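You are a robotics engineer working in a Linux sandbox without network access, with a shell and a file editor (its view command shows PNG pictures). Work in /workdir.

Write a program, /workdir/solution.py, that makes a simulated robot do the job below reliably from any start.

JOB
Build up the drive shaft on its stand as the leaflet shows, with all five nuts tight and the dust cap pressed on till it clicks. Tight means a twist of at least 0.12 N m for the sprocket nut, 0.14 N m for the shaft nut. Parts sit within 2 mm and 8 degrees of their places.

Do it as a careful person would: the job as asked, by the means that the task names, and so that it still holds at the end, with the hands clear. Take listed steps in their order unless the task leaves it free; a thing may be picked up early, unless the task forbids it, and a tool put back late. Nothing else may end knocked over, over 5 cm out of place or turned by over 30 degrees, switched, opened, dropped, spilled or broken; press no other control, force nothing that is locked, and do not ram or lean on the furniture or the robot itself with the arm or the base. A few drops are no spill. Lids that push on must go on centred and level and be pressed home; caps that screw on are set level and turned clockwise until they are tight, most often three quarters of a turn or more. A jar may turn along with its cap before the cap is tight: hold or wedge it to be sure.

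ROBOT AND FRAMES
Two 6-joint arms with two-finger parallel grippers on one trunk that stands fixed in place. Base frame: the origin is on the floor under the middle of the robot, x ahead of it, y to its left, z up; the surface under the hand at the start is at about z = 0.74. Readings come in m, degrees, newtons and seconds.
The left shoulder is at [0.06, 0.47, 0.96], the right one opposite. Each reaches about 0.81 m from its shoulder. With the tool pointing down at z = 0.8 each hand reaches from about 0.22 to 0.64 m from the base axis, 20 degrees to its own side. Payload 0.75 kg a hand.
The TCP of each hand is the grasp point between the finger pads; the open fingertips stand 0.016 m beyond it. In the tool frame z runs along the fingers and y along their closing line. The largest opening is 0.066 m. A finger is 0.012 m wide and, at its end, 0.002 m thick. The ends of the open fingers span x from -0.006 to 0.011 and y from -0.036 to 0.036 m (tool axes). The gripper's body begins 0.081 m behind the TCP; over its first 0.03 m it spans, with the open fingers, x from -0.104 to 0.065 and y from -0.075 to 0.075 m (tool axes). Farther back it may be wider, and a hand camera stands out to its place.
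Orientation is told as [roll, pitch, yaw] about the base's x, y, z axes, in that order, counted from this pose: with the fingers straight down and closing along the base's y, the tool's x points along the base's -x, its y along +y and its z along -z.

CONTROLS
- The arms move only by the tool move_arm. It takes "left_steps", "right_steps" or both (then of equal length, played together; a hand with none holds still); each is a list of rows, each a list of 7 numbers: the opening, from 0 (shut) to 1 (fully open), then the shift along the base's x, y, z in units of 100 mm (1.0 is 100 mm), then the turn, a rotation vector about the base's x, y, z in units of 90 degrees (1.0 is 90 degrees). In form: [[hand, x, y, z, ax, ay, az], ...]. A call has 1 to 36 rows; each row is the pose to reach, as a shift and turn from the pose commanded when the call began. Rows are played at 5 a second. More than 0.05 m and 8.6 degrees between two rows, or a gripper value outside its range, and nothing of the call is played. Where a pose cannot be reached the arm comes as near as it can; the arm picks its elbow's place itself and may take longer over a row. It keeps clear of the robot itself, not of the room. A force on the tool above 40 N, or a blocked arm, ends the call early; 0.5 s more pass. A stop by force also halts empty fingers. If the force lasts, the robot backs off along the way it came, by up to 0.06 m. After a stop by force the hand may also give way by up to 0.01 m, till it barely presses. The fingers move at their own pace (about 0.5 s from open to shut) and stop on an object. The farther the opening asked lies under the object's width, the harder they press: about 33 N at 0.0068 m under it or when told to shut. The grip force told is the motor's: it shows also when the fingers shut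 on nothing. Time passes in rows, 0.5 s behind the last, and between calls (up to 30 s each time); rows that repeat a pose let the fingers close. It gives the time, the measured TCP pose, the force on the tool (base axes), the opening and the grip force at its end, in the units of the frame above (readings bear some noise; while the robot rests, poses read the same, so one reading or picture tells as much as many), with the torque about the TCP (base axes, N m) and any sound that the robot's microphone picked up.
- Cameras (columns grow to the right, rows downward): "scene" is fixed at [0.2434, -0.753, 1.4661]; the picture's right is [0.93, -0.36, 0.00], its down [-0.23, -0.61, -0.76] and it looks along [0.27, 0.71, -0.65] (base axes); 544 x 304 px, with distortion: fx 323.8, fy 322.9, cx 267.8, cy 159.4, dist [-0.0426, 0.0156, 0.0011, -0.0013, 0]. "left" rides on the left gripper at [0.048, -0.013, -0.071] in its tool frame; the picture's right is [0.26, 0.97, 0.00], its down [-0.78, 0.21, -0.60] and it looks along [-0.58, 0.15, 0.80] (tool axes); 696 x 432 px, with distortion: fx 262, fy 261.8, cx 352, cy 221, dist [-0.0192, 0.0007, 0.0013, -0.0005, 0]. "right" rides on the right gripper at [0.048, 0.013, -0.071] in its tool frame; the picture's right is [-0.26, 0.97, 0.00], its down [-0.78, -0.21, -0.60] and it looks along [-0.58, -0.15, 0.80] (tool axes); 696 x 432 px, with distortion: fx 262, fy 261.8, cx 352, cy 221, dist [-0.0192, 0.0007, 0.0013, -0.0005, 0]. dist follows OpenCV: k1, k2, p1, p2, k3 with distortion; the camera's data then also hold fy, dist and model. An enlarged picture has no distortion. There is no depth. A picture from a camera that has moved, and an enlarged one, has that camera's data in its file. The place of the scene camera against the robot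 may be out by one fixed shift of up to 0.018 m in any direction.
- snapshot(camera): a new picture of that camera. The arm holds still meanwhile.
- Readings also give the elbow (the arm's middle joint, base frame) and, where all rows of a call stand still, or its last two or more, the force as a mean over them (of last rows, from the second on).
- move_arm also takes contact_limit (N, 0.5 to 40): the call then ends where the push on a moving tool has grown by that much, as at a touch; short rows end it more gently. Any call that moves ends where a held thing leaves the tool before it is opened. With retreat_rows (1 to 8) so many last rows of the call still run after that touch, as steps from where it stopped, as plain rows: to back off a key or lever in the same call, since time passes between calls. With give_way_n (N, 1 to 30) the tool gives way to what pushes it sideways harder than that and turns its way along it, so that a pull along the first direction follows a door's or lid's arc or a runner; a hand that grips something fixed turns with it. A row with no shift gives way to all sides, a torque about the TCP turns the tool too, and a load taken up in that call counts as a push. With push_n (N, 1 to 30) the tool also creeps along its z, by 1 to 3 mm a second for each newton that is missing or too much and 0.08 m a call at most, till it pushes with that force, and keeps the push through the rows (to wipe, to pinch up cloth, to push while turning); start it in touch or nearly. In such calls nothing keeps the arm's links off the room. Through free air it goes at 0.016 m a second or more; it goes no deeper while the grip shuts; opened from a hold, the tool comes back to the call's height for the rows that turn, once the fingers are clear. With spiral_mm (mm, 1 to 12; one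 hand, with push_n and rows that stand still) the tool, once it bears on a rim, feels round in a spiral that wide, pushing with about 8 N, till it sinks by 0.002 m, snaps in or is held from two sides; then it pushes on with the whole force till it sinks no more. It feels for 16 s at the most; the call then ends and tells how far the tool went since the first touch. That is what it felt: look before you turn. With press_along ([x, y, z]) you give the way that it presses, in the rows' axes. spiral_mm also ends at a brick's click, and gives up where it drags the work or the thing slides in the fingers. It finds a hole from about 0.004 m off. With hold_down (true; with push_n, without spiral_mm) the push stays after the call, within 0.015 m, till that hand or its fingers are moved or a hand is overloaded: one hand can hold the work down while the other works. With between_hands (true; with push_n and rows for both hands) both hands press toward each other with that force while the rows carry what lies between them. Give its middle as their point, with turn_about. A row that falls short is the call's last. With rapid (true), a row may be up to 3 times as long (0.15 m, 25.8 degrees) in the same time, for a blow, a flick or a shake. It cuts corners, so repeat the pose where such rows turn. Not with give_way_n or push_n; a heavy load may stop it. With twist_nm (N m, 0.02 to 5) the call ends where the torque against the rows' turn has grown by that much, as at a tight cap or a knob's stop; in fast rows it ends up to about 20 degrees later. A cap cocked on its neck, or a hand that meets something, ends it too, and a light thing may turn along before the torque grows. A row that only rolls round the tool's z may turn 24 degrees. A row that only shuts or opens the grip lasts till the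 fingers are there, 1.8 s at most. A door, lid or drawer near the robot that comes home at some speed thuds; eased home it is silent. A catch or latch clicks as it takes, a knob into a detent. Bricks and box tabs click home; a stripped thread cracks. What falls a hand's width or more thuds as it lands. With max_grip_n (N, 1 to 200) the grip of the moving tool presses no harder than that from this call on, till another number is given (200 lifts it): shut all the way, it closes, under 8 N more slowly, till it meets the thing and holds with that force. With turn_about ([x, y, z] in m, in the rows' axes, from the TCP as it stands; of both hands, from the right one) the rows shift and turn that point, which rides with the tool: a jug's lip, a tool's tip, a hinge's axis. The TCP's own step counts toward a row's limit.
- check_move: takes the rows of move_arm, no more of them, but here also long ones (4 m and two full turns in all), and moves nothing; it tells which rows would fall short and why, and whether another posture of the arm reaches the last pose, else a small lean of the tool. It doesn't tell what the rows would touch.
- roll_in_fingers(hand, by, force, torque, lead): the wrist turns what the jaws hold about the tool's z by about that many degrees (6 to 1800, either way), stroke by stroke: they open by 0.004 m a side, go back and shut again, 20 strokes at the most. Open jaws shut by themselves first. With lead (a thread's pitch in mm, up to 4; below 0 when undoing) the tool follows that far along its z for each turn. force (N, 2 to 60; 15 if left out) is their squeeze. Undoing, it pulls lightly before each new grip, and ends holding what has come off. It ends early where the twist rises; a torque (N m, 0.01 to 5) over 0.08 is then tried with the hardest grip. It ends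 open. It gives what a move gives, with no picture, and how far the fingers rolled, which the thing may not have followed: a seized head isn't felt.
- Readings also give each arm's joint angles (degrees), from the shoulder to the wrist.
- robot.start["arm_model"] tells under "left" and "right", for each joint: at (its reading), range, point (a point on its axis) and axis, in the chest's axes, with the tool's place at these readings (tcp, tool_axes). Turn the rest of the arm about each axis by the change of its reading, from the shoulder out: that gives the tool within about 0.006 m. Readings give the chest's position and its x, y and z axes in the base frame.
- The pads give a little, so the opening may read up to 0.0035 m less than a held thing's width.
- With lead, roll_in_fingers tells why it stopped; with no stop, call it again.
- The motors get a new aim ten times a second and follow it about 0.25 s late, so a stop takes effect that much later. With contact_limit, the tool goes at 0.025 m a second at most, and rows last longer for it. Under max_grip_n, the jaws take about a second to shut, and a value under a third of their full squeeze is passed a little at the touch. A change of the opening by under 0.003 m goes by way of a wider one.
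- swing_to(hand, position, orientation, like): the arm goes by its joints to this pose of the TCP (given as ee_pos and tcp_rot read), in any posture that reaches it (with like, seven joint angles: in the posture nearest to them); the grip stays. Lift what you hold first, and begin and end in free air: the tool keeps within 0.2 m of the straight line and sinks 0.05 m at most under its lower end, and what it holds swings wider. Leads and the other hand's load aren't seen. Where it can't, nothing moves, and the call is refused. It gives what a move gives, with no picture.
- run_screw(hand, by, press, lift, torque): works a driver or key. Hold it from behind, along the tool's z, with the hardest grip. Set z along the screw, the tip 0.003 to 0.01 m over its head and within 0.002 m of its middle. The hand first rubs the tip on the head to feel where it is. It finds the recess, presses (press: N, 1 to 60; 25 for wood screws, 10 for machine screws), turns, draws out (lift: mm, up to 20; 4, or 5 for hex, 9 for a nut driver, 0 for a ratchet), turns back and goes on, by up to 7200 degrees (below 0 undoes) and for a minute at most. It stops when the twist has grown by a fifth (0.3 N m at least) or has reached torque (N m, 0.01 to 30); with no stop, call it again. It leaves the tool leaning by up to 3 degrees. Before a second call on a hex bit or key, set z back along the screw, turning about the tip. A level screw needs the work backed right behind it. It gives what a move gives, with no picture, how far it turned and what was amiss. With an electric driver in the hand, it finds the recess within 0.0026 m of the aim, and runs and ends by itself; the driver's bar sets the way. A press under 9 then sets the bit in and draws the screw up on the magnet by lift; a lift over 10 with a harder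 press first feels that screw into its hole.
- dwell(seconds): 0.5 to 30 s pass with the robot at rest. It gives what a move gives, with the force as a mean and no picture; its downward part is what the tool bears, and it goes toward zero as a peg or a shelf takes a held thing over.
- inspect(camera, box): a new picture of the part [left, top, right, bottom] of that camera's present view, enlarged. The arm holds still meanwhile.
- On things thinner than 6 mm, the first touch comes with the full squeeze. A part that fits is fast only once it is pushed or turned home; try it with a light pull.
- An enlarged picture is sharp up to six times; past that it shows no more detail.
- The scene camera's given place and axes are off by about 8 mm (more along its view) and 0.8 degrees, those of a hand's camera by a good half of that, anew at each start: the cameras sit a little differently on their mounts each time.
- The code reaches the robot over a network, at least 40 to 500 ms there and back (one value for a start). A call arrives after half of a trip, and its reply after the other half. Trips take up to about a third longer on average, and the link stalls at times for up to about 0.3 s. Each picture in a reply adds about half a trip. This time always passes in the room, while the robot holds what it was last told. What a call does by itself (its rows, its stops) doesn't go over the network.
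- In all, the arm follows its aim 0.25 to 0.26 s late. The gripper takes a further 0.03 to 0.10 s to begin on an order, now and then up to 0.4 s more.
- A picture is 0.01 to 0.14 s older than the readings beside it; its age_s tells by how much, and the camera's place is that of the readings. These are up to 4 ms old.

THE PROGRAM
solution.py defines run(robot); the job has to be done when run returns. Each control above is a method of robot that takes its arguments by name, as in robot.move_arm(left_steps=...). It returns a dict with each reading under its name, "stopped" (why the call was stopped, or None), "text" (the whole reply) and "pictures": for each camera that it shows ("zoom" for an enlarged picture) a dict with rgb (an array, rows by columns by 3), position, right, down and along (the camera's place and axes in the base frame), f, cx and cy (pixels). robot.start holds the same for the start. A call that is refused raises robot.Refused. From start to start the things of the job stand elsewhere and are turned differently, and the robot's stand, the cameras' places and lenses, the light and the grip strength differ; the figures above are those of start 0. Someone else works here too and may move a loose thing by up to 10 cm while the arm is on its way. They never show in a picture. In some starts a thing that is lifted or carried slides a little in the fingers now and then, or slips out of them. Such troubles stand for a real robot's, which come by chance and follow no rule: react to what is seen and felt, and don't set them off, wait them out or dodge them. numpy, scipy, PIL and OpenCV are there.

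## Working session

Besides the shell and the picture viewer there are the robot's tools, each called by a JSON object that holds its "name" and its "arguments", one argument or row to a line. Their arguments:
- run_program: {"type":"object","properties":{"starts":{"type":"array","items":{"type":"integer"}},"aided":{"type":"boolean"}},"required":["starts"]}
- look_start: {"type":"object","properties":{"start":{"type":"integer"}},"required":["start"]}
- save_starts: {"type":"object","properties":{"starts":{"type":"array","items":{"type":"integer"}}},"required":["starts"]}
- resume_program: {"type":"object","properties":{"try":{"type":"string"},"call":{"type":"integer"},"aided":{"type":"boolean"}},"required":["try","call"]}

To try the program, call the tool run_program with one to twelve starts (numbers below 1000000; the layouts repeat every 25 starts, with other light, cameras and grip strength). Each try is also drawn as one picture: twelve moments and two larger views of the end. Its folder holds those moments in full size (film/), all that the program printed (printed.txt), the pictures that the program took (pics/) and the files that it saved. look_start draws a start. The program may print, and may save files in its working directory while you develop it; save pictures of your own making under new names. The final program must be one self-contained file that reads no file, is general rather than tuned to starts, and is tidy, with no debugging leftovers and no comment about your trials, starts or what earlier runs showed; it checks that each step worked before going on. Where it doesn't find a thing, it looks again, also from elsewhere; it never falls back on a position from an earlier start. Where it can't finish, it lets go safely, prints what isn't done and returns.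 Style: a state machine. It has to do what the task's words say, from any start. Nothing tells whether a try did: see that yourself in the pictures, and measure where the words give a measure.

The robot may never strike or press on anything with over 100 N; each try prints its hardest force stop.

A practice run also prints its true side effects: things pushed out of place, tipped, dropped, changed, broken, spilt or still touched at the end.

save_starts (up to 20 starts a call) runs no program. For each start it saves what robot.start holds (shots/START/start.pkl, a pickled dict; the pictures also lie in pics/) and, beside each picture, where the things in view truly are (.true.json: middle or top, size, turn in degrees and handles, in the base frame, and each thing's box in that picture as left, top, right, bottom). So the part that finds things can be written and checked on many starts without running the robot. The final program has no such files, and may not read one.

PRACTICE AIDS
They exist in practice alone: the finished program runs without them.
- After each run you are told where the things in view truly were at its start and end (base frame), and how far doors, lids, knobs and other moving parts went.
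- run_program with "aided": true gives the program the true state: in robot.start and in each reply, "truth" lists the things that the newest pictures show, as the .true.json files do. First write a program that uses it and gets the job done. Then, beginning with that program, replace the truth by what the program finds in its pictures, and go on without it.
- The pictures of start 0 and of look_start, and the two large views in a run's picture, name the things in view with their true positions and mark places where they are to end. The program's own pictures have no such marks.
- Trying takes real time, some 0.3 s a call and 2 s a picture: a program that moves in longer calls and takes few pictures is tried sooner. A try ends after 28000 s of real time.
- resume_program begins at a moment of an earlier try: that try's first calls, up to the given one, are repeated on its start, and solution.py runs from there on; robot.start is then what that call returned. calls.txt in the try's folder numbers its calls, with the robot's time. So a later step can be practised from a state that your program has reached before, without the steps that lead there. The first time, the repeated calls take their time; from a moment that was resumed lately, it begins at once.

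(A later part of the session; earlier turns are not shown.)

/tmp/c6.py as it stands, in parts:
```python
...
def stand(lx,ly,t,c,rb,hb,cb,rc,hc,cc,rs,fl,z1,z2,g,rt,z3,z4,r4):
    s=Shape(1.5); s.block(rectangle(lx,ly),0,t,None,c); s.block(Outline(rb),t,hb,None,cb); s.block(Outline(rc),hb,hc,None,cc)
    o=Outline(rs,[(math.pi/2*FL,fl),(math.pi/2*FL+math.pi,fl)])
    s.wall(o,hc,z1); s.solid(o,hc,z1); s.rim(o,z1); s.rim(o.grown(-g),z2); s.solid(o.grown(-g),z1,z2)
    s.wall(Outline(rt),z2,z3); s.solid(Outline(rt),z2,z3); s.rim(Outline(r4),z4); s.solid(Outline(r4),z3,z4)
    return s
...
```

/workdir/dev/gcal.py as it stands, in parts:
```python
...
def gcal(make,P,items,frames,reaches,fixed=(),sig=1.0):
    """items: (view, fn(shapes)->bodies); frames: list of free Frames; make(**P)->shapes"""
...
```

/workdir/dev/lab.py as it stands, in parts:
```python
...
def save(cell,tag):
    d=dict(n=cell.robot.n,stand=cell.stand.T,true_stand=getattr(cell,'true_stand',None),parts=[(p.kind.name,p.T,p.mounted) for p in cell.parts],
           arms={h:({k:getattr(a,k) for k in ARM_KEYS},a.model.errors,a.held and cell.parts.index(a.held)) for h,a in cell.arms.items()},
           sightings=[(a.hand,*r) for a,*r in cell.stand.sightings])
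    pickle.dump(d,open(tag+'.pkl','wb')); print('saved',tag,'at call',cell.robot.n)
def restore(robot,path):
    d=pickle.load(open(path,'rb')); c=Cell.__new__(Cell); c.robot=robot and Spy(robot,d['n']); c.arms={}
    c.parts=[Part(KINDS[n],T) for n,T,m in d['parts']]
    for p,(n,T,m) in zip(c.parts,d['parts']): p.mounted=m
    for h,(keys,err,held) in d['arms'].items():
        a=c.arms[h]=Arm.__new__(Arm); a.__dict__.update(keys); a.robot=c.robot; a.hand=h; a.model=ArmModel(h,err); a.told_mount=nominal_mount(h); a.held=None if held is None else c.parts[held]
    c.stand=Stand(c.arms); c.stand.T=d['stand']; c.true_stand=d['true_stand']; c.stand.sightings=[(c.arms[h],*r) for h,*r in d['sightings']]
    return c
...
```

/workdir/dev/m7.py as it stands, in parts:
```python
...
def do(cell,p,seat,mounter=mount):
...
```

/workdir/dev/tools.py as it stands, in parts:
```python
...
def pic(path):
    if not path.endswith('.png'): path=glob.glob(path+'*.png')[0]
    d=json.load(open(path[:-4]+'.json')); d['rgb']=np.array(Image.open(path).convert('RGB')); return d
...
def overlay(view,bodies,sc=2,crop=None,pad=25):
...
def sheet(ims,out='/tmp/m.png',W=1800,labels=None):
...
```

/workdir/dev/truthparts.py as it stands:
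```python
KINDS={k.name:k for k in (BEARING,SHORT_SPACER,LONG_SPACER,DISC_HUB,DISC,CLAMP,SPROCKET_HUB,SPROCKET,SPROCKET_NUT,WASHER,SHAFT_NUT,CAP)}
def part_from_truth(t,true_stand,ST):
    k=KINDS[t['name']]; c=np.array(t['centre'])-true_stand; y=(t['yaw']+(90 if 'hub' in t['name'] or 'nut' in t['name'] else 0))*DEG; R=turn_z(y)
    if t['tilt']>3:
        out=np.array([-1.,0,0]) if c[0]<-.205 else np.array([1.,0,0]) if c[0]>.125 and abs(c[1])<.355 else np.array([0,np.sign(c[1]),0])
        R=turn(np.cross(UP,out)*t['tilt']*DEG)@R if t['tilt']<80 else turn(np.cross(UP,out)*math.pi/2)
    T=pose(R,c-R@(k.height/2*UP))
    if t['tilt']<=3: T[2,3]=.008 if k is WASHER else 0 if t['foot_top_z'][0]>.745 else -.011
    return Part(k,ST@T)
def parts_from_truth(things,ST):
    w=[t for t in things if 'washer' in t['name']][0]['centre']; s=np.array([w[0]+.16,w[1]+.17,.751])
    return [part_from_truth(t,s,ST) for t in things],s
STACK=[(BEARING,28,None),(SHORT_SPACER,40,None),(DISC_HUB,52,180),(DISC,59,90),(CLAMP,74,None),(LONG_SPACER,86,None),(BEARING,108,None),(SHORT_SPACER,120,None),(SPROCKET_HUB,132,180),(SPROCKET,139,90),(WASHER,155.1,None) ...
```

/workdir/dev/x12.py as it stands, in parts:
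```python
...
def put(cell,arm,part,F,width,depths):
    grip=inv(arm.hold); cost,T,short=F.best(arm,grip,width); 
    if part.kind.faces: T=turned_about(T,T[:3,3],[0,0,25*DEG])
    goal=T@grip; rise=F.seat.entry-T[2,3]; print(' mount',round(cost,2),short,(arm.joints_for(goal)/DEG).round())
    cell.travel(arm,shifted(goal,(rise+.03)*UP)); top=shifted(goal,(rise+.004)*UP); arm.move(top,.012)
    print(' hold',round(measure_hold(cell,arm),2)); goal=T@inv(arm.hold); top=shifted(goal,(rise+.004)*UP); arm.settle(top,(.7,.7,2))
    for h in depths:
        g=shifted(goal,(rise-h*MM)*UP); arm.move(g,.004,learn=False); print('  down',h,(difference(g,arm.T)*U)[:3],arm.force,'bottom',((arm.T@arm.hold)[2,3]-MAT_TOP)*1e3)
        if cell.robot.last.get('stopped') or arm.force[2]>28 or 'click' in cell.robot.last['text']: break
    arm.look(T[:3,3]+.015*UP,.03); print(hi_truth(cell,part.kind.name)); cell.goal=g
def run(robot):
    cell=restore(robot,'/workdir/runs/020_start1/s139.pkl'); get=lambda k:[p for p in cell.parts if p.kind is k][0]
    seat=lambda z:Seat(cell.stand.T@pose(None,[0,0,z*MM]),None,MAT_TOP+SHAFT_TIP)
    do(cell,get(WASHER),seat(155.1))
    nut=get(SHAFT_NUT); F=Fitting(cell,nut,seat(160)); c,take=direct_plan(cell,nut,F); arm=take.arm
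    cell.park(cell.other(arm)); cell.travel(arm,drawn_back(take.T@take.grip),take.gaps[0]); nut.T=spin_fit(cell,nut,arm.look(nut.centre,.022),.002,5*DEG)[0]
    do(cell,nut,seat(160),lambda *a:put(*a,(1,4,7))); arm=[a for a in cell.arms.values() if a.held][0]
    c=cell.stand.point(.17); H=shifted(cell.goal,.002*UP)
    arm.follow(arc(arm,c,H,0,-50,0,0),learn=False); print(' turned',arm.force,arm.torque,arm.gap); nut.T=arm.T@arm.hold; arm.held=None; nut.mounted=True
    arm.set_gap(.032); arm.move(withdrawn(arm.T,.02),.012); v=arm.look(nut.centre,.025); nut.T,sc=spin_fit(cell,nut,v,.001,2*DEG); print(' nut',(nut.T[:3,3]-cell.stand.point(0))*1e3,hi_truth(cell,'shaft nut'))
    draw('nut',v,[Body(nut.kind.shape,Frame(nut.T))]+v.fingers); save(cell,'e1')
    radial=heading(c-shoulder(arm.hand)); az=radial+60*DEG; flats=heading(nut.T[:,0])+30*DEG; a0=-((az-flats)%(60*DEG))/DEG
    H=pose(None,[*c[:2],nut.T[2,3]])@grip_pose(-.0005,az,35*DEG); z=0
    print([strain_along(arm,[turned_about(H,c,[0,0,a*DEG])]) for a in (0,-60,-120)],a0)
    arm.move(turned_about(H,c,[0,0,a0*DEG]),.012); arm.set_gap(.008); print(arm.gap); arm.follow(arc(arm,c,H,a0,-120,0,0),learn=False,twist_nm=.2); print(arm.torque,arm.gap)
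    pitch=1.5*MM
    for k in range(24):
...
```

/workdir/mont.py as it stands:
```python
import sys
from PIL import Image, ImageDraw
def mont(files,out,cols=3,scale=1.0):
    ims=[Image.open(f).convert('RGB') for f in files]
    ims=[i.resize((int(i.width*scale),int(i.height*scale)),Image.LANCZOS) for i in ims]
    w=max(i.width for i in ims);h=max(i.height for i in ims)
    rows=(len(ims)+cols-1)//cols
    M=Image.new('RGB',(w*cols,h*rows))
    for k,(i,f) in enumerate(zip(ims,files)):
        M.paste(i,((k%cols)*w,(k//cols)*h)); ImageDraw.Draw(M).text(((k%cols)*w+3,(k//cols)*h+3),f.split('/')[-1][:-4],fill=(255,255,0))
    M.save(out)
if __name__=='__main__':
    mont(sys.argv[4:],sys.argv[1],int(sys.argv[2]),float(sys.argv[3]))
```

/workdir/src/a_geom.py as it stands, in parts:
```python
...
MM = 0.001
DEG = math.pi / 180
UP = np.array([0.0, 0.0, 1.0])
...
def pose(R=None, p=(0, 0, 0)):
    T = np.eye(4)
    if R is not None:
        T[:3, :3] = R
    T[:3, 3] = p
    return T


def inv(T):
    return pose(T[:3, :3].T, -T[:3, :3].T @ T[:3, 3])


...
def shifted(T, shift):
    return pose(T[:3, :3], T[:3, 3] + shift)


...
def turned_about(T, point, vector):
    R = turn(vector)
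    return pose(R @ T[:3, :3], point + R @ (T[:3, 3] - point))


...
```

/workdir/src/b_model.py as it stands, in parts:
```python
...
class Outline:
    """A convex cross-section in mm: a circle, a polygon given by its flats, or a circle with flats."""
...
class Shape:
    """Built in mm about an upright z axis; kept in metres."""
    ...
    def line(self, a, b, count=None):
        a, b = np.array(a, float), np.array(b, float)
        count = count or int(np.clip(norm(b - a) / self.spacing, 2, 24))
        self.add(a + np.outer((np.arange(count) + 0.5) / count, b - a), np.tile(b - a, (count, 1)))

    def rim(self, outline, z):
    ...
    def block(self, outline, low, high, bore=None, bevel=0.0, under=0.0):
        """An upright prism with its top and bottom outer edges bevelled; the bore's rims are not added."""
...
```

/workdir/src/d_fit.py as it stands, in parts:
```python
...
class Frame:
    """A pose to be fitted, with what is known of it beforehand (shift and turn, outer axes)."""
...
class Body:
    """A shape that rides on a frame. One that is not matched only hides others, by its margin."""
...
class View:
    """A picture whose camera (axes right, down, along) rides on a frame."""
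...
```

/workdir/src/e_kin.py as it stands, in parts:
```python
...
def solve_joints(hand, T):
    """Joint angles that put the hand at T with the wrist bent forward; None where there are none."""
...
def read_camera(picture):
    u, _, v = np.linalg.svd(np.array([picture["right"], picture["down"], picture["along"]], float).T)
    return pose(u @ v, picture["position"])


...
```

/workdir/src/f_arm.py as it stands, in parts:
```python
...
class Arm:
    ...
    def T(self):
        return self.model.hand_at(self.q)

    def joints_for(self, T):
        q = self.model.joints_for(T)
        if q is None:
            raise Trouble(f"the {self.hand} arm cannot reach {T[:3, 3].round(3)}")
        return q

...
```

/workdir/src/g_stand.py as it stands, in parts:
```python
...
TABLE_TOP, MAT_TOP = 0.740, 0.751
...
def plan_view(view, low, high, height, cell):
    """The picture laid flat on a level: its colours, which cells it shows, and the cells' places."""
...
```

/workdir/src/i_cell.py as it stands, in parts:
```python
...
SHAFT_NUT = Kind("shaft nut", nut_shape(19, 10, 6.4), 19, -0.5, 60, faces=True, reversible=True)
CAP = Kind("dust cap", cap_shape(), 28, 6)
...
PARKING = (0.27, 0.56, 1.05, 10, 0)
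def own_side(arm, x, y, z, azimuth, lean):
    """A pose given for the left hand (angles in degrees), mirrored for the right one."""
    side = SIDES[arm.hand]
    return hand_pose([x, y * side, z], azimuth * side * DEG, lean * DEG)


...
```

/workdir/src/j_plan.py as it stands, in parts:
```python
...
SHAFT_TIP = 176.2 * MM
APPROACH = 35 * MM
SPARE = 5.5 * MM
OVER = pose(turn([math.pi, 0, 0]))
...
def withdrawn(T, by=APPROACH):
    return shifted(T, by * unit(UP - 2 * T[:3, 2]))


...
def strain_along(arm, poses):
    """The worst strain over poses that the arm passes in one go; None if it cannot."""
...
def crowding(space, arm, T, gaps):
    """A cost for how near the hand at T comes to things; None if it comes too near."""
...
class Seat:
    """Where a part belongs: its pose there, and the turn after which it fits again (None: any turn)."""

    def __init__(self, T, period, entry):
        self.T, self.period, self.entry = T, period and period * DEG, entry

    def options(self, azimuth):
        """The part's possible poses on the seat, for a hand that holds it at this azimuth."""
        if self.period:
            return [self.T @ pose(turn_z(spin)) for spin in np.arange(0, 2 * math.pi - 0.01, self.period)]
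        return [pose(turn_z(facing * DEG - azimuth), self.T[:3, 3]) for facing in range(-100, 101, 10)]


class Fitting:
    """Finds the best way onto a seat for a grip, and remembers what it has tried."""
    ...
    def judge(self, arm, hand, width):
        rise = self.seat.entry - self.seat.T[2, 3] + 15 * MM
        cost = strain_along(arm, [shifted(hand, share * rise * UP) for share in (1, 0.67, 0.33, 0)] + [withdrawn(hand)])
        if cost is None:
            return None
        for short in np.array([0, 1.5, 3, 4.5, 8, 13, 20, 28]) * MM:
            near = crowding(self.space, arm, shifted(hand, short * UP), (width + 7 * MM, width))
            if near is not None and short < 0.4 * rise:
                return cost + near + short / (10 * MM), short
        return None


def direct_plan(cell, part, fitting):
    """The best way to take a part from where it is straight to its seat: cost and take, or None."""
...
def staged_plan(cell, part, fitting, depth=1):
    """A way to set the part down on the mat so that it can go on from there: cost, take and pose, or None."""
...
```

```bash
cd /workdir; cat runs/024_start1/printed.txt | cut -c1-200
```

```text
shaft washer 0.31 left 15
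 seen [ 0.24 -0.55  0.54  0.04  0.08 -0.  ] 0.68
   [-1.94 -2.62 -1.66] [-2.83  1.72 -2.84] 6
 gap 0.0321 23.2 [-5.21 -1.15 -2.74 -0.36  0.57  0.32]
 hold [ 1.7   1.22  1.79 -1.07 -0.79 -0.  ] 0.6 0.0321
 mount 0.15 0.0015 [-41.  37.  63.   4.  67.  -6.]
  top [ 0.27  0.2   0.29  0.31 -0.15 -0.12] [ 0.  -1.3  1.8]
  down 7 [ 0.09 -0.24  0.36] [ 0.7 -0.1  2.8]
  down 2 [ 0.45 -0.61  0.56] [ 1.8 -1.4  2.5]
  open [-0.9  -1.44  0.87 -0.21 -0.01  0.05]
 rests [-0.51  0.56 -0.1  -0.13 -0.09  0.  ] 0.68 [([0, 0, 156], -74.0, 0)]
   spins [(19, 0.66), (19, 0.66), (19, 0.66)]
shaft nut 2.0 right 50
 seen [-0.77  2.04  0.23 -0.78 -1.06 -0.73] 0.6
   [ 0.6   0.92 -2.16] [0.09 0.35 0.24] 1
 gap 0.0183 22.4 [-0.04  0.03  0.33 -0.08  0.05 -0.06]
 hold [-1.03 -0.4  -0.59 -0.68  0.84 -0.91] 0.62 0.0183
 mount 0.95 0.0 [ 48.  60.  31.  24.  48. -33.]
Traceback (most recent call last):
  File "solution.py", line 1704, in run
    do(cell,nut,seat(160),lambda *a:put(*a,(1,4,7))); arm=[a for a in cell.arms.values() if a.held][0]
    ~~^^^^^^^^^^^^^^^^^^^^^^^^^^^^^^^^^^^^^^^^^^^^^^
  File "solution.py", line 1677, in do
    pick(cell,p,take); mounter(cell,take.arm,p,F,take.width)
                       ~~~~~~~^^^^^^^^^^^^^^^^^^^^^^^^^^^^^^
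  File "solution.py", line 1704, in <lambda>
    do(cell,nut,seat(160),lambda *a:put(*a,(1,4,7))); arm=[a for a in cell.arms.values() if a.held][0]
                                    ~~~^^^^^^^^^^^^
  File "solution.py", line 1692, in put
    cell.travel(arm,shifted(goal,(rise+.03)*UP)); top=shifted(goal,(rise+.004)*UP); arm.move(top,.012)
    ~~~~~~~~~~~^^^^^^^^^^^^^^^^^^^^^^^^^^^^^^^^^
  File "solution.py", line 1279, in travel
    goal = arm.joints_for(T)
  File "solution.py", line 773, in joints_for
    raise Trouble(f"the {self.hand} arm cannot reach {T[:3, 3].round(3)}")
<run_path>.Trouble: the right arm cannot reach [0.5  0.11 0.96]
```

```bash
cd /workdir && ls runs/024_start1/*.png; python3 mont.py /tmp/m.png 3 0.8 runs/024_start1/o_*.png
```

```text
runs/024_start1/film.png
runs/024_start1/o_hold255.png
runs/024_start1/o_hold273.png
runs/024_start1/o_pre245.png
runs/024_start1/o_pre268.png
runs/024_start1/o_rest262.png
```

View /tmp/m.png

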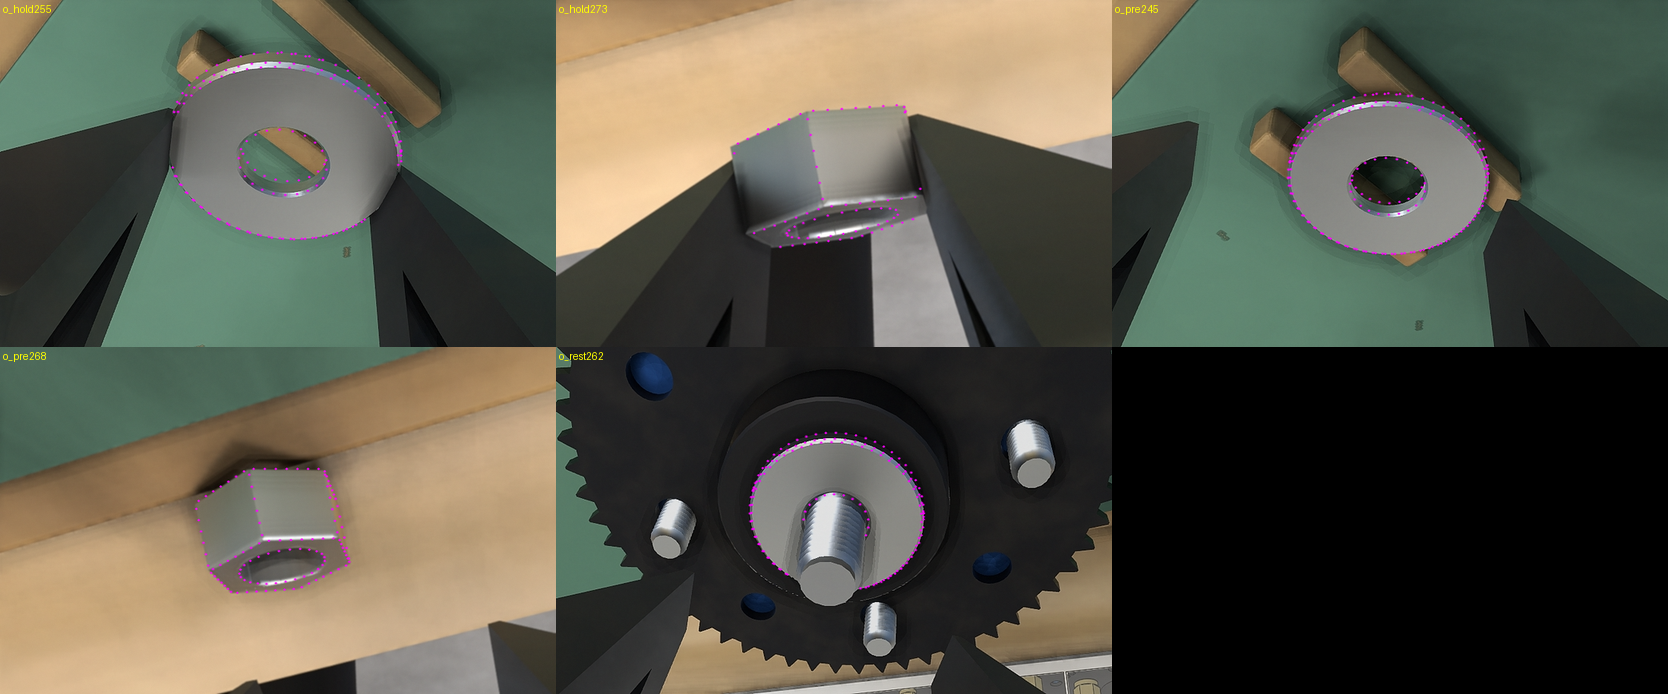

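```bash
cd /workdir && python3 - <<'EOF'
s=open('src/j_plan.py').read()
s=s.replace('''    """Where a part belongs: its pose there, and the turn after which it fits again (None: any turn)."""

    def __init__(self, T, period, entry):
        self.T, self.period, self.entry = T, period and period * DEG, entry
''','''    """Where a part is put: its pose there, and the turn after which it fits again (None: any turn).

    entry is the height of the tip that it goes over, twist the clockwise turn that it gets there.
    """

    def __init__(self, T, period, entry, twist=0.0):
        self.T, self.period, self.entry, self.twist = T, period and period * DEG, entry, twist
''')
s=s.replace('''        rise = self.seat.entry - self.seat.T[2, 3] + 15 * MM
        cost = strain_along(arm, [shifted(hand, share * rise * UP) for share in (1, 0.67, 0.33, 0)] + [withdrawn(hand)])
        if cost is None:
            return None
        for short in np.array([0, 1.5, 3, 4.5, 8, 13, 20, 28]) * MM:
            near = crowding(self.space, arm, shifted(hand, short * UP), (width + 7 * MM, width))
            if near is not None and short < 0.4 * rise:
                return cost + near + short / (10 * MM), short
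''','''        rise = self.seat.entry - self.seat.T[2, 3] + HOVER
        ends = [hand] + [turned_about(hand, self.seat.T[:3, 3], -self.seat.twist * UP)] * bool(self.seat.twist)
        cost = strain_along(arm, [shifted(hand, share * rise * UP) for share in (1, 0.67, 0.33)]
                            + ends + [withdrawn(ends[-1])])
        if cost is None:
            return None
        for short in np.array([0, 1.5, 3, 4.5, 8, 13, 20, 28]) * MM:
            near = [crowding(self.space, arm, shifted(T, short * UP), (width + 7 * MM, width)) for T in ends]
            if None not in near and short < 0.4 * rise:
                return cost + max(near) + short / (10 * MM), short
''')
s=s.replace("APPROACH = 35 * MM\n","APPROACH, HOVER = 35 * MM, 20 * MM\n")
open('src/j_plan.py','w').write(s)
s=open('dev/x12.py').read()
s=s.replace("    if part.kind.faces: T=turned_about(T,T[:3,3],[0,0,25*DEG])\n","").replace("rise+.03)","rise+.02)")
s=s.replace("seat=lambda z:Seat(cell.stand.T@pose(None,[0,0,z*MM]),None,MAT_TOP+SHAFT_TIP)","seat=lambda z,tw=0:Seat(cell.stand.T@pose(None,[0,0,z*MM]),None,MAT_TOP+SHAFT_TIP,tw*DEG)")
s=s.replace("do(cell,nut,seat(160)","do(cell,nut,seat(172,45)").replace("0,-50,0,0)","0,-45,0,0)")
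s=s.replace("F=Fitting(cell,nut,seat(160))","save(cell,'e0'); F=Fitting(cell,nut,seat(160))")
open('dev/x12.py','w').write(s)
s=open('dev/m7.py').read().replace("rise+.03)","rise+.02)"); open('dev/m7.py','w').write(s)
EOF
dev/mk.sh dev/truthparts.py dev/lab.py dev/m7.py dev/x12.py
cat > /tmp/a.py <<'EOF'
exec(open('/workdir/dev/t9.py').read().split("if __name__")[0]); exec(open('/workdir/dev/lab.py').read())
c=restore(None,'/workdir/runs/020_start1/s139.pkl')
nut=[p for p in c.parts if p.kind is SHAFT_NUT][0]
for a in c.arms.values(): a.q=a.joints_for(own_side(a,*PARKING))
F=Fitting(c,nut,Seat(c.stand.T@pose(None,[0,0,.172]),None,MAT_TOP+SHAFT_TIP,45*DEG)); d=direct_plan(c,nut,F); print(d and (d[0],d[1].arm.hand,d[1].lean/DEG))
d=staged_plan(c,nut,F); print(d[0],d[1].arm.hand,d[2][:3,3])
EOF
python3 /tmp/a.py
```

```text
(np.float64(1.595433817251382), 'left', 45.0)
2.5650518142594443 left [0.54 0.27 0.75]
```

{"name": "resume_program", "arguments": {
  "try": "020_start1",
  "call": 242,
  "aided": true
}}

```text
start 1: the program ran to its end; ended at 762 s after 111 calls; force stops 0; side effects: shaft cap is still touched; picture: runs/025_start1/film.png
truly, at the start (base frame, m): ball bearing middle [0.644, 0.163, 0.752], turned 20.0 degrees; short spacer middle [0.638, 0.247, 0.752], turned -53.0 degrees; red disc hub middle [0.545, 0.261, 0.762], turned -66.0 degrees; brake disc middle [0.584, 0.44, 0.758], turned 42.0 degrees; clamp plate middle [0.282, 0.149, 0.754], turned -166.0 degrees; long spacer middle [0.319, 0.237, 0.762], turned 161.0 degrees; ball bearing middle [0.338, 0.345, 0.757], turned -149.0 degrees; short spacer middle [0.446, 0.25, 0.757], turned 123.0 degrees; blue sprocket hub middle [0.607, -0.052, 0.762], turned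 102.0 degrees; chain sprocket middle [0.591, -0.239, 0.758], turned 54.0 degrees; shaft washer middle [0.34, -0.059, 0.76], turned -99.0 degrees; sprocket nut middle [0.641, 0.06, 0.752], turned 99.0 degrees; sprocket nut middle [0.379, 0.11, 0.763], turned -96.0 degrees; sprocket nut middle [0.447, -0.129, 0.763], turned -73.0 degrees; sprocket nut middle [0.389, 0.012, 0.763], turned 102.0 degrees; shaft nut middle [0.283, -0.149, 0.751], turned 35.0 degrees
truly, at the end (base frame, m): red disc hub middle [0.511, 0.118, 0.814], turned -99.0 degrees; brake disc middle [0.512, 0.118, 0.817], turned -99.0 degrees; blue sprocket hub middle [0.511, 0.118, 0.894], turned 81.0 degrees; chain sprocket middle [0.51, 0.117, 0.897], turned -9.0 degrees; shaft washer middle [0.511, 0.118, 0.907], turned -119.0 degrees; sprocket nut middle [0.641, 0.06, 0.752], turned 99.0 degrees; sprocket nut middle [0.379, 0.11, 0.763], turned -96.0 degrees; sprocket nut middle [0.447, -0.129, 0.763], turned -73.0 degrees; sprocket nut middle [0.389, 0.012, 0.763], turned 102.0 degrees; shaft nut middle [0.511, 0.118, 0.913], turned 145.0 degrees; dust cap middle [0.517, 0.103, 0.926], turned 50.0 degrees; shaft stand middle [0.511, 0.118, 0.839], turned -99.0 degrees; drive shaft job board middle [0.46, 0.111, 0.749], turned -90.0 degrees; drive shaft leaflet middle [0.81, 0.032, 0.873], turned -92.0 degrees; burnt brushplate middle [0.5, -0.71, 0.747], turned -78.0 degrees
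0.0696553540975705), np.float64(0.0013717054857296442), np.float64(0.09316604519797635)] -4.400657108918943
0.0184
[ 0.04 -0.31  0.05] 0.0184
s 0 36 618.6 [-10.2   6.9   0. ] [ 0.07 -0.43  0.08] 0.0184 169.5
    [([0.0, -0.0, 170.0], 109.0, 0)]
s 1 36 627.5 [-9.4  4.3 -0.5] [ 0.05 -0.51  0.08] 0.0184 167.4
s 2 36 636.6 [-8.   4.7  0.2] [ 0.11 -0.36  0.07] 0.0182 165.9
s 3 36 645.0 [-8.5  4.8 -0.1] [ 0.07 -0.4   0.07] 0.0183 166.0
    [([0.0, -0.0, 167.0], 110.0, 0)]
s 4 36 654.0 [-9.3  5.1 -0.1] [ 0.11 -0.38  0.1 ] 0.0183 163.8
s 5 36 663.0 [-7.3  4.9  0.1] [ 0.08 -0.4   0.07] 0.018 163.5
s 6 36 671.8 [-8.5  5.7  0.1] [ 0.05 -0.48  0.05] 0.0184 162.4
    [([0.0, -0.0, 163.0], 110.0, 0)]
s 7 36 681.2 [-10.2   5.9   0.7] [ 0.09 -0.44  0.07] 0.0183 161.5
   [320] stopped: stopped in row 36 (left hand): the held thing left the tool; the commanded pose is now the measured one
s 8 36 690.8 [ 8.8 -2.7  3.2] [ 0.06  0.12 -0.11] 0.0087 158.9
    [([11.0, 7.0, 162.0], 144.0, 0)]
time_s: 690.8
left_ee_pos: [0.5125, 0.1366, 0.9181]
left_tcp_rot: [0.9, -31.8, -102.0]
left_ft_force: [8.8, -2.7, 3.2]
left_wrist_torque: [0.06, 0.12, -0.11]
left_finger_gap: 0.0087
left_grasp_force: 0.0
left_joint angles: [26.0, 38.3, 0.0, 65.2, 32.6, 70.2, -85.4]
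left_elbow: [0.2719, 0.37, 1.159]

after open [-0.16 -0.05  0.01  0.39  0.11 -0.33]
withdrawn [ 2.32  0.97 -0.74 -0.31  0.02  0.3 ]
saved e2 at call 323
[([-30.0, -199.0, 11.0], 76.0, 0)]
dust cap 0.53 left 35
 seen [ 1.82 -1.43 -0.48 -4.41 -3.57  0.  ] 0.48
   [-2.99 -3.   -5.05] [-0.47  0.22 -0.85] 2
 gap 0.027 23.0 [-0.07  1.09 -2.62  0.35  0.86 -0.04]
 hold [-1.03  0.67  0.94 -0.41 -0.77 -0.  ] 0.38 0.027
 mount 0.0 0.0 [-37.  24.  89. -11.  34.  27.]
 hold 0.36
  down 6 [-1.66  0.94 -5.46] [ 0.4 -0.3  9.6] bottom 175.65334546934176
  down 12 [ -2.65   1.81 -11.45] [ 0.1 -0.7 10.4] bottom 175.6269264334287
  down 18 [ -3.93   3.06 -16.56] [-2.1  1.6 13.7] bottom 174.7353265241738
  down 22 [ -5.28   4.09 -20.25] [-1.1  0.3 14.3] bottom 174.41513568732537
  down 27 [ -6.24   5.03 -25.19] [-1.4  0.6 18.1] bottom 174.35299640028921
  down 33 [ -7.58   6.32 -30.3 ] [-3.8  1.2 18.6] bottom 173.45910875552318
  down 40 [ -9.63   8.49 -36.  ] [ 0.8 -1.  22. ] bottom 172.15827447559118
  down 48 [-13.26   6.63 -30.47] [ 9.5 -6.9 16.3] bottom 158.63467111685415
  down 56 [-15.66   6.43 -35.83] [ 4.2 -3.1 18.4] bottom 155.98872342602908
[([17.0, -8.0, 175.0], 50.0, 54)]
2.30 times; it has an f, cx and cy of its own
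saved e3 at call 353
```

```bash
cd /workdir; tail -n +12 runs/025_start1/printed.txt | cut -c1-200 | head -70
```

```text
saved e0 at call 263
   spins [(19, 0.66), (19, 0.66), (19, 0.66)]
stage shaft nut 2.14 right 45 [ 0.38 -0.07  0.75]
 seen [-0.36  2.28  0.31  0.32 -1.27 -0.43] 0.59
   [2.2  5.1  0.82] [0.93 1.32 0.75] 1
 gap 0.0187 22.7 [ 1.4  -0.04  0.86  0.16 -0.08  0.  ]
 hold [-0.17  0.16 -0.77  1.47 -1.41 -0.17] 0.63 0.0187
  set [ 0.62 -3.52 -2.66]
 rests [ 0.53  1.35  0.17  0.68 -1.   -0.89] 0.2
shaft nut 0.78 left 35
 seen [-3.89  3.92  0.3  -0.56  0.97  1.  ] 0.67
   [-3.75 -1.85 -2.02] [ 0.1  -0.86 -0.7 ] 4
 gap 0.0181 22.4 [-0.67  0.27 -0.93  0.1   0.31  0.29]
 hold [-1.82 -1.36  1.13 -0.42  0.32 -1.33] 0.66 0.0181
 mount 0.12 0.0 [-35.  25.  85. -19.  42.  43.]
 hold 0.66
  down 1 [ 0.48 -1.08  0.18] [0.4 0.1 4.2] bottom 175.02251101406418
  down 4 [ 0.15 -0.69 -2.73] [-5.5  4.9  6. ] bottom 174.9337704589723
  down 7 [-0.95  0.81 -1.76] [ 3.1 -1.9  3.5] bottom 170.9665821399249
[([0.0, 1.0, 176.0], 152.0, 1)]
 turned [-6.8  1.6 -1.5] [ 0.   -0.19  0.09] 0.0181
   spins [(47, 0.63), (47, 0.63), (47, 0.63)]
 nut [ -0.29   0.02 167.52] [([0.0, -0.0, 172.0], 107.0, 0)]
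saved e1 at call 305
[np.float64(0.0696553540975705), np.float64(0.0013717054857296442), np.float64(0.09316604519797635)] -4.400657108918943
0.0184
[ 0.04 -0.31  0.05] 0.0184
s 0 36 618.6 [-10.2   6.9   0. ] [ 0.07 -0.43  0.08] 0.0184 169.5
    [([0.0, -0.0, 170.0], 109.0, 0)]
s 1 36 627.5 [-9.4  4.3 -0.5] [ 0.05 -0.51  0.08] 0.0184 167.4
s 2 36 636.6 [-8.   4.7  0.2] [ 0.11 -0.36  0.07] 0.0182 165.9
s 3 36 645.0 [-8.5  4.8 -0.1] [ 0.07 -0.4   0.07] 0.0183 166.0
    [([0.0, -0.0, 167.0], 110.0, 0)]
s 4 36 654.0 [-9.3  5.1 -0.1] [ 0.11 -0.38  0.1 ] 0.0183 163.8
s 5 36 663.0 [-7.3  4.9  0.1] [ 0.08 -0.4   0.07] 0.018 163.5
s 6 36 671.8 [-8.5  5.7  0.1] [ 0.05 -0.48  0.05] 0.0184 162.4
    [([0.0, -0.0, 163.0], 110.0, 0)]
s 7 36 681.2 [-10.2   5.9   0.7] [ 0.09 -0.44  0.07] 0.0183 161.5
   [320] stopped: stopped in row 36 (left hand): the held thing left the tool; the commanded pose is now the measured one
s 8 36 690.8 [ 8.8 -2.7  3.2] [ 0.06  0.12 -0.11] 0.0087 158.9
    [([11.0, 7.0, 162.0], 144.0, 0)]
time_s: 690.8
left_ee_pos: [0.5125, 0.1366, 0.9181]
left_tcp_rot: [0.9, -31.8, -102.0]
left_ft_force: [8.8, -2.7, 3.2]
left_wrist_torque: [0.06, 0.12, -0.11]
left_finger_gap: 0.0087
left_grasp_force: 0.0
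left_joint angles: [26.0, 38.3, 0.0, 65.2, 32.6, 70.2, -85.4]
left_elbow: [0.2719, 0.37, 1.159]

after open [-0.16 -0.05  0.01  0.39  0.11 -0.33]
withdrawn [ 2.32  0.97 -0.74 -0.31  0.02  0.3 ]
saved e2 at call 323
[([-30.0, -199.0, 11.0], 76.0, 0)]
dust cap 0.53 left 35
 seen [ 1.82 -1.43 -0.48 -4.41 -3.57  0.  ] 0.48
   [-2.99 -3.   -5.05] [-0.47  0.22 -0.85] 2
 gap 0.027 23.0 [-0.07  1.09 -2.62  0.35  0.86 -0.04]
 hold [-1.03  0.67  0.94 -0.41 -0.77 -0.  ] 0.38 0.027
 mount 0.0 0.0 [-37.  24.  89. -11.  34.  27.]
 hold 0.36
  down 6 [-1.66  0.94 -5.46] [ 0.4 -0.3  9.6] bottom 175.65334546934176
  down 12 [ -2.65   1.81 -11.45] [ 0.1 -0.7 10.4] bottom 175.6269264334287
  down 18 [ -3.93   3.06 -16.56] [-2.1  1.6 13.7] bottom 174.7353265241738
  down 22 [ -5.28   4.09 -20.25] [-1.1  0.3 14.3] bottom 174.41513568732537
  down 27 [ -6.24   5.03 -25.19] [-1.4  0.6 18.1] bottom 174.35299640028921
  down 33 [ -7.58   6.32 -30.3 ] [-3.8  1.2 18.6] bottom 173.45910875552318
  down 40 [ -9.63   8.49 -36.  ] [ 0.8 -1.  22. ] bottom 172.15827447559118
  down 48 [-13.26   6.63 -30.47] [ 9.5 -6.9 16.3] bottom 158.63467111685415
```

```bash
cd /workdir
cat dev/gcal.py; python3 - <<'EOF'
import pickle,cv2,glob,numpy as np
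L=pickle.load(open('/workdir/runs/025_start1/cap.pkl','rb'))
for k,(T,p) in enumerate(L): cv2.imwrite(f'/tmp/cap{k}.png',p['rgb'][...,::-1])
EOF
ls runs/025_start1/o_*; python3 mont.py /tmp/m.png 3 0.8 /tmp/cap0.png /tmp/cap1.png $(ls runs/025_start1/o_hold*.png | tail -1) $(ls runs/025_start1/pics/*.png | tail -1) runs/025_start1/o_nut.png  $(ls runs/025_start1/o_rest*.png | tail -1)
```

```text
exec(open('/workdir/dev/tools.py').read())
from scipy.spatial import cKDTree
def gcal(make,P,items,frames,reaches,fixed=(),sig=1.0):
    """items: (view, fn(shapes)->bodies); frames: list of free Frames; make(**P)->shapes"""
    P=dict(P); P0=dict(P); keys=[k for k in P if k not in fixed]; slot={id(f):slice(6*k,6*k+6) for k,f in enumerate(frames)}; n=6*len(frames); N=n+len(keys)
    for reach in reaches:
        S=make(**P); Sk=[make(**{**P,k:P[k]+1e-4}) for k in keys]; rows=[]
        for v,fn in items:
            B=fn(S); Bk=[fn(s) for s in Sk]
            for bi,b in enumerate(B):
                if not b.matched: continue
                pts,px,nr,gr=visible_edges(v,b,B)
                if not len(pts): continue
                eye=carry(inv(b.T),v.T[:3,3]); E0=carry(b.T,b.shape.edges(eye)[0]); idx=cKDTree(E0).query(pts)[1]
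                J=np.zeros((len(pts),N))
                for f,sg in ((b.frame,1),(v.frame,-1)):
                    if id(f) in slot: J[:,slot[id(f)]]+=sg*pose_jacobian(pts,gr,f)
                for j,bk in enumerate(Bk):
                    if bk[bi].shape is b.shape and np.allclose(bk[bi].T,b.T,atol=1e-12): continue
                    E1=carry(bk[bi].T,bk[bi].shape.edges(eye)[0])
                    if len(E1)==len(E0): J[:,n+j]=((E1-E0)[idx]*gr).sum(1)/1e-4
                span=float(np.clip(reach*v.scale_at(pts.mean(0)),2.5,70))
                rows.append((J,*edges_across(v,px,nr,span),np.tile([span,.6],(len(pts),1))))
        J,pl,st,w=(np.vstack(c) for c in zip(*rows))
        pr,pu=prior_terms(frames,slot,()); prior=np.zeros((N,N)); prior[:n,:n]=pr; prior[n:,n:]=np.eye(len(keys))/sig**2
        pull=np.r_[pu,[(P0[k]-P[k])/sig**2 for k in keys]]; step=np.zeros(N)
        for share in np.geomspace(.45,.16,7):
            width=np.maximum(w[:,:1]*share,w[:,1:])
            m=st*np.exp(-.5*((pl-(J@step)[:,None])/width)**2); m/=(m.sum(1,keepdims=True)+.12)*(2*width)**2
            H=prior+J.T@(J*m.sum(1,keepdims=True)); step=np.linalg.solve(H,pull+J.T@(m*pl).sum(1))
        for f in frames: f.T=nudged(f.T,step[slot[id(f)]])
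        for j,k in enumerate(keys): P[k]+=step[n+j]
    sd=np.sqrt(np.diag(np.linalg.inv(H)))[n:]
    print({k:(round(float(P[k]),2),round(float(s),2)) for k,s in zip(keys,sd)})
    return P
def toolT(r,h): return pose(Rotation.from_euler('xyz',r[h+'_tcp_rot'],degrees=True).as_matrix()@np.diag([-1.,1,-1]),r[h+'_ee_pos'])
U=np.array([1e3,1e3,1e3,57.3,57.3,57.3])
runs/025_start1/o_hold255.png
runs/025_start1/o_hold274.png
runs/025_start1/o_hold292.png
runs/025_start1/o_hold295.png
runs/025_start1/o_hold337.png
runs/025_start1/o_hold340.png
runs/025_start1/o_nut.png
runs/025_start1/o_pre245.png
runs/025_start1/o_pre269.png
runs/025_start1/o_pre284.png
runs/025_start1/o_pre331.png
runs/025_start1/o_rest263.png
```

View /tmp/m.png

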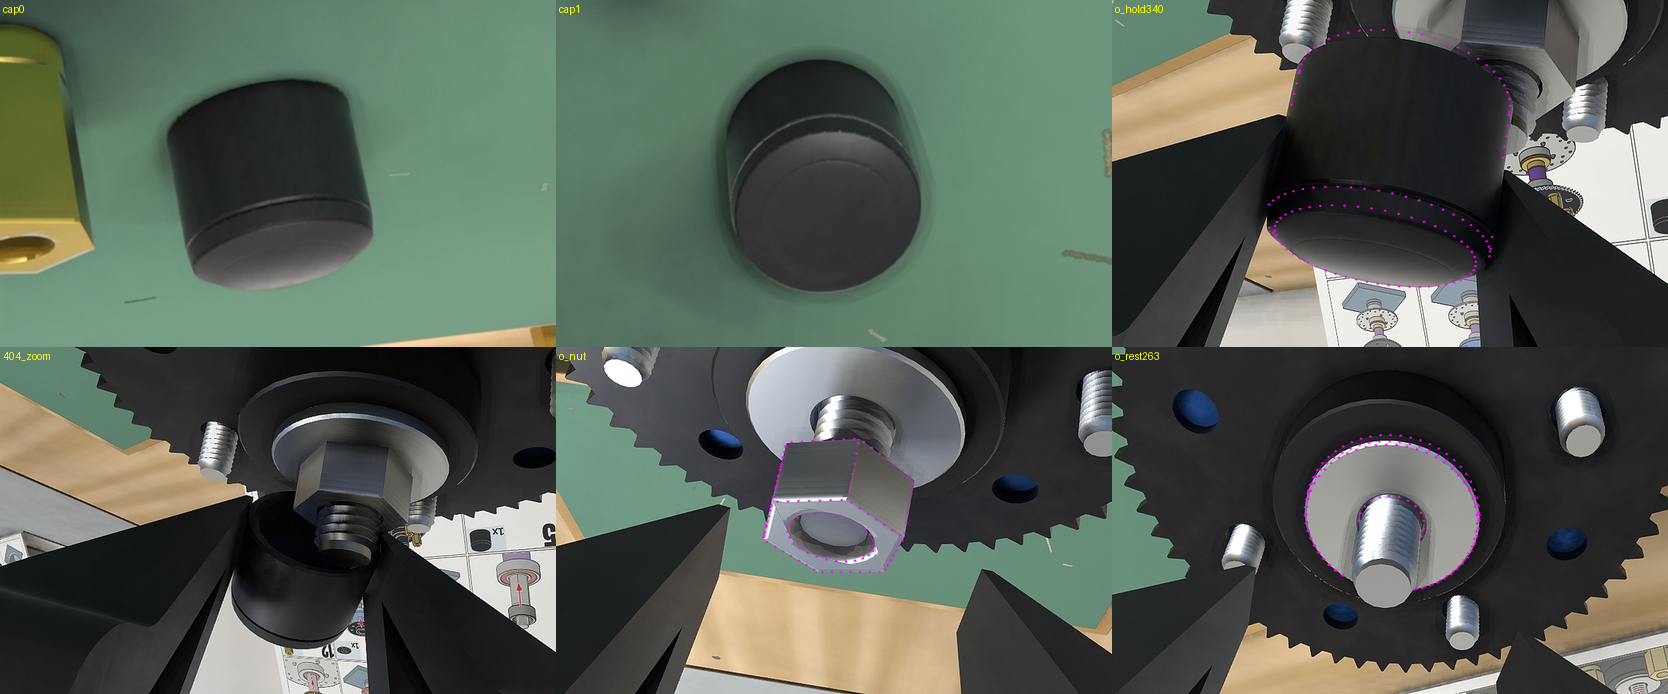

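```bash
cd /workdir && cat > /tmp/a.py <<'EOF'
exec(open('/workdir/dev/gcal.py').read()); exec(open('/workdir/dev/truthparts.py').read()); exec(open('/workdir/dev/lab.py').read())
c=restore(None,'/workdir/runs/025_start1/e2.pkl'); L=pickle.load(open('/workdir/runs/025_start1/cap.pkl','rb'))
V=[View(p,Frame(T,.0005,.002)) for T,p in L]
def make(r,h,r2,h2,r3,h3):
    s=Shape(1.5); s.block(Outline(r),0,h); s.block(Outline(r2),h,h2); s.rim(Outline(r3),h3); return [s]
cap=[p for p in c.parts if p.kind is CAP][0]; f=Frame(cap.T,.002,.003,1e-5,.0003)
P=gcal(make,dict(r=14,h=17,r2=13.5,h2=20.5,r3=9,h3=21.6),[(v,lambda S:[Body(S[0],f)]) for v in V],[f]+[v.frame for v in V],np.array([3,2,1,1,.6,.4,.4])*MM)
ims=[overlay(v,[Body(make(**P)[0],f)],1,True,40) for v in V]
# sticks
import re
d=pic(sorted(glob.glob('/workdir/runs/025_start1/pics/*.png'))[0]); a=c.arms['left']; a.q=solve_joints('left',read_camera(d)@inv(a.told_mount)); v=View(d,Frame(a.T),a.mount)
st=c.stand.T[:3,3]; col,sh,pl=plan_view(v,st[:2]+[-.2,-.21],st[:2]+[-.12,-.13],MAT_TOP+.008,.0002); im=col.astype(np.uint8).copy()
for k in range(0,400,50): cv2.line(im,(k,0),(k,400),(255,255,0),1); cv2.line(im,(0,k),(400,k),(255,255,0),1)
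sheet(ims+[im])
EOF
python3 /tmp/a.py
```

```text
{'r': (14.12, 0.05), 'h': (18.13, 0.08), 'r2': (14.12, 0.05), 'h2': (18.5, 0.08), 'r3': (9.5, 0.07), 'h3': (19.69, 0.09)}
```

View /tmp/m.png

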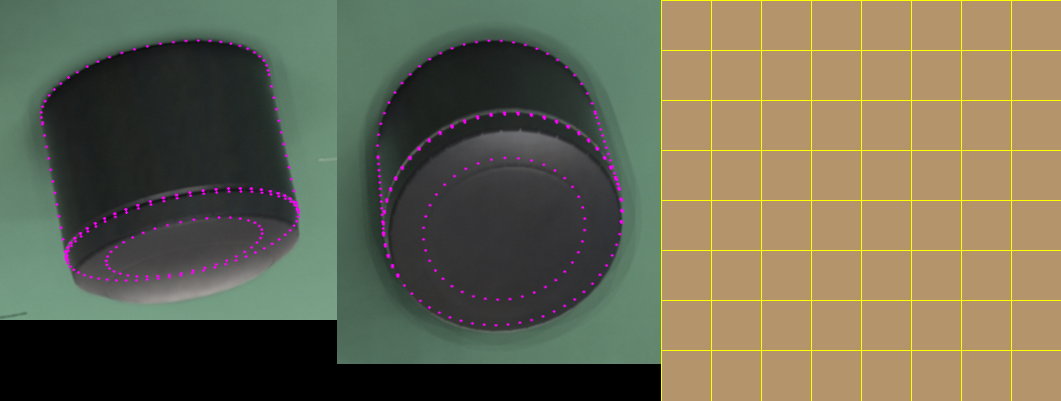

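```bash
cd /workdir && ls runs/025_start1/pics/*.png | head -3 && sed -i 's/r=14,h=17,r2=13.5,h2=20.5,r3=9,h3=21.6/r=14.1,h=18,r2=13.5,h2=21.6,r3=9.5,h3=22.3/; s/np.array(\[3,2,1,1,.6,.4,.4\])/np.array([1,1,.6,.6,.4,.4])/; s/f=Frame(cap.T,.002,.003,1e-5,.0003)/f=Frame(cap.T,.002,.003,1e-5,.0003); fit(V,[Body(make(14.1,18,13.5,21.6,9.5,22.3)[0],f)],[.003,.002,.001])/; s/a.q=solve_joints(.left.,read_camera(d)@inv(a.told_mount))/a.q=solve_joints("left",read_camera(d)@inv(a.told_mount)); print(a.q,d["position"])/; s/\*.png.))\[0\]/*zoom.png'"'"'))[0]/' /tmp/a.py && python3 /tmp/a.py
```

```text
runs/025_start1/pics/285_zoom.png
runs/025_start1/pics/288_zoom.png
runs/025_start1/pics/299_zoom.png
{'r': (14.02, 0.05), 'h': (17.81, 0.08), 'r2': (13.64, 0.05), 'h2': (21.04, 0.09), 'r3': (9.36, 0.06), 'h3': (22.2, 0.1)}
[-1.    0.79  0.99  0.87  1.51 -1.26] [0.4012, 0.061, 0.9463]
```

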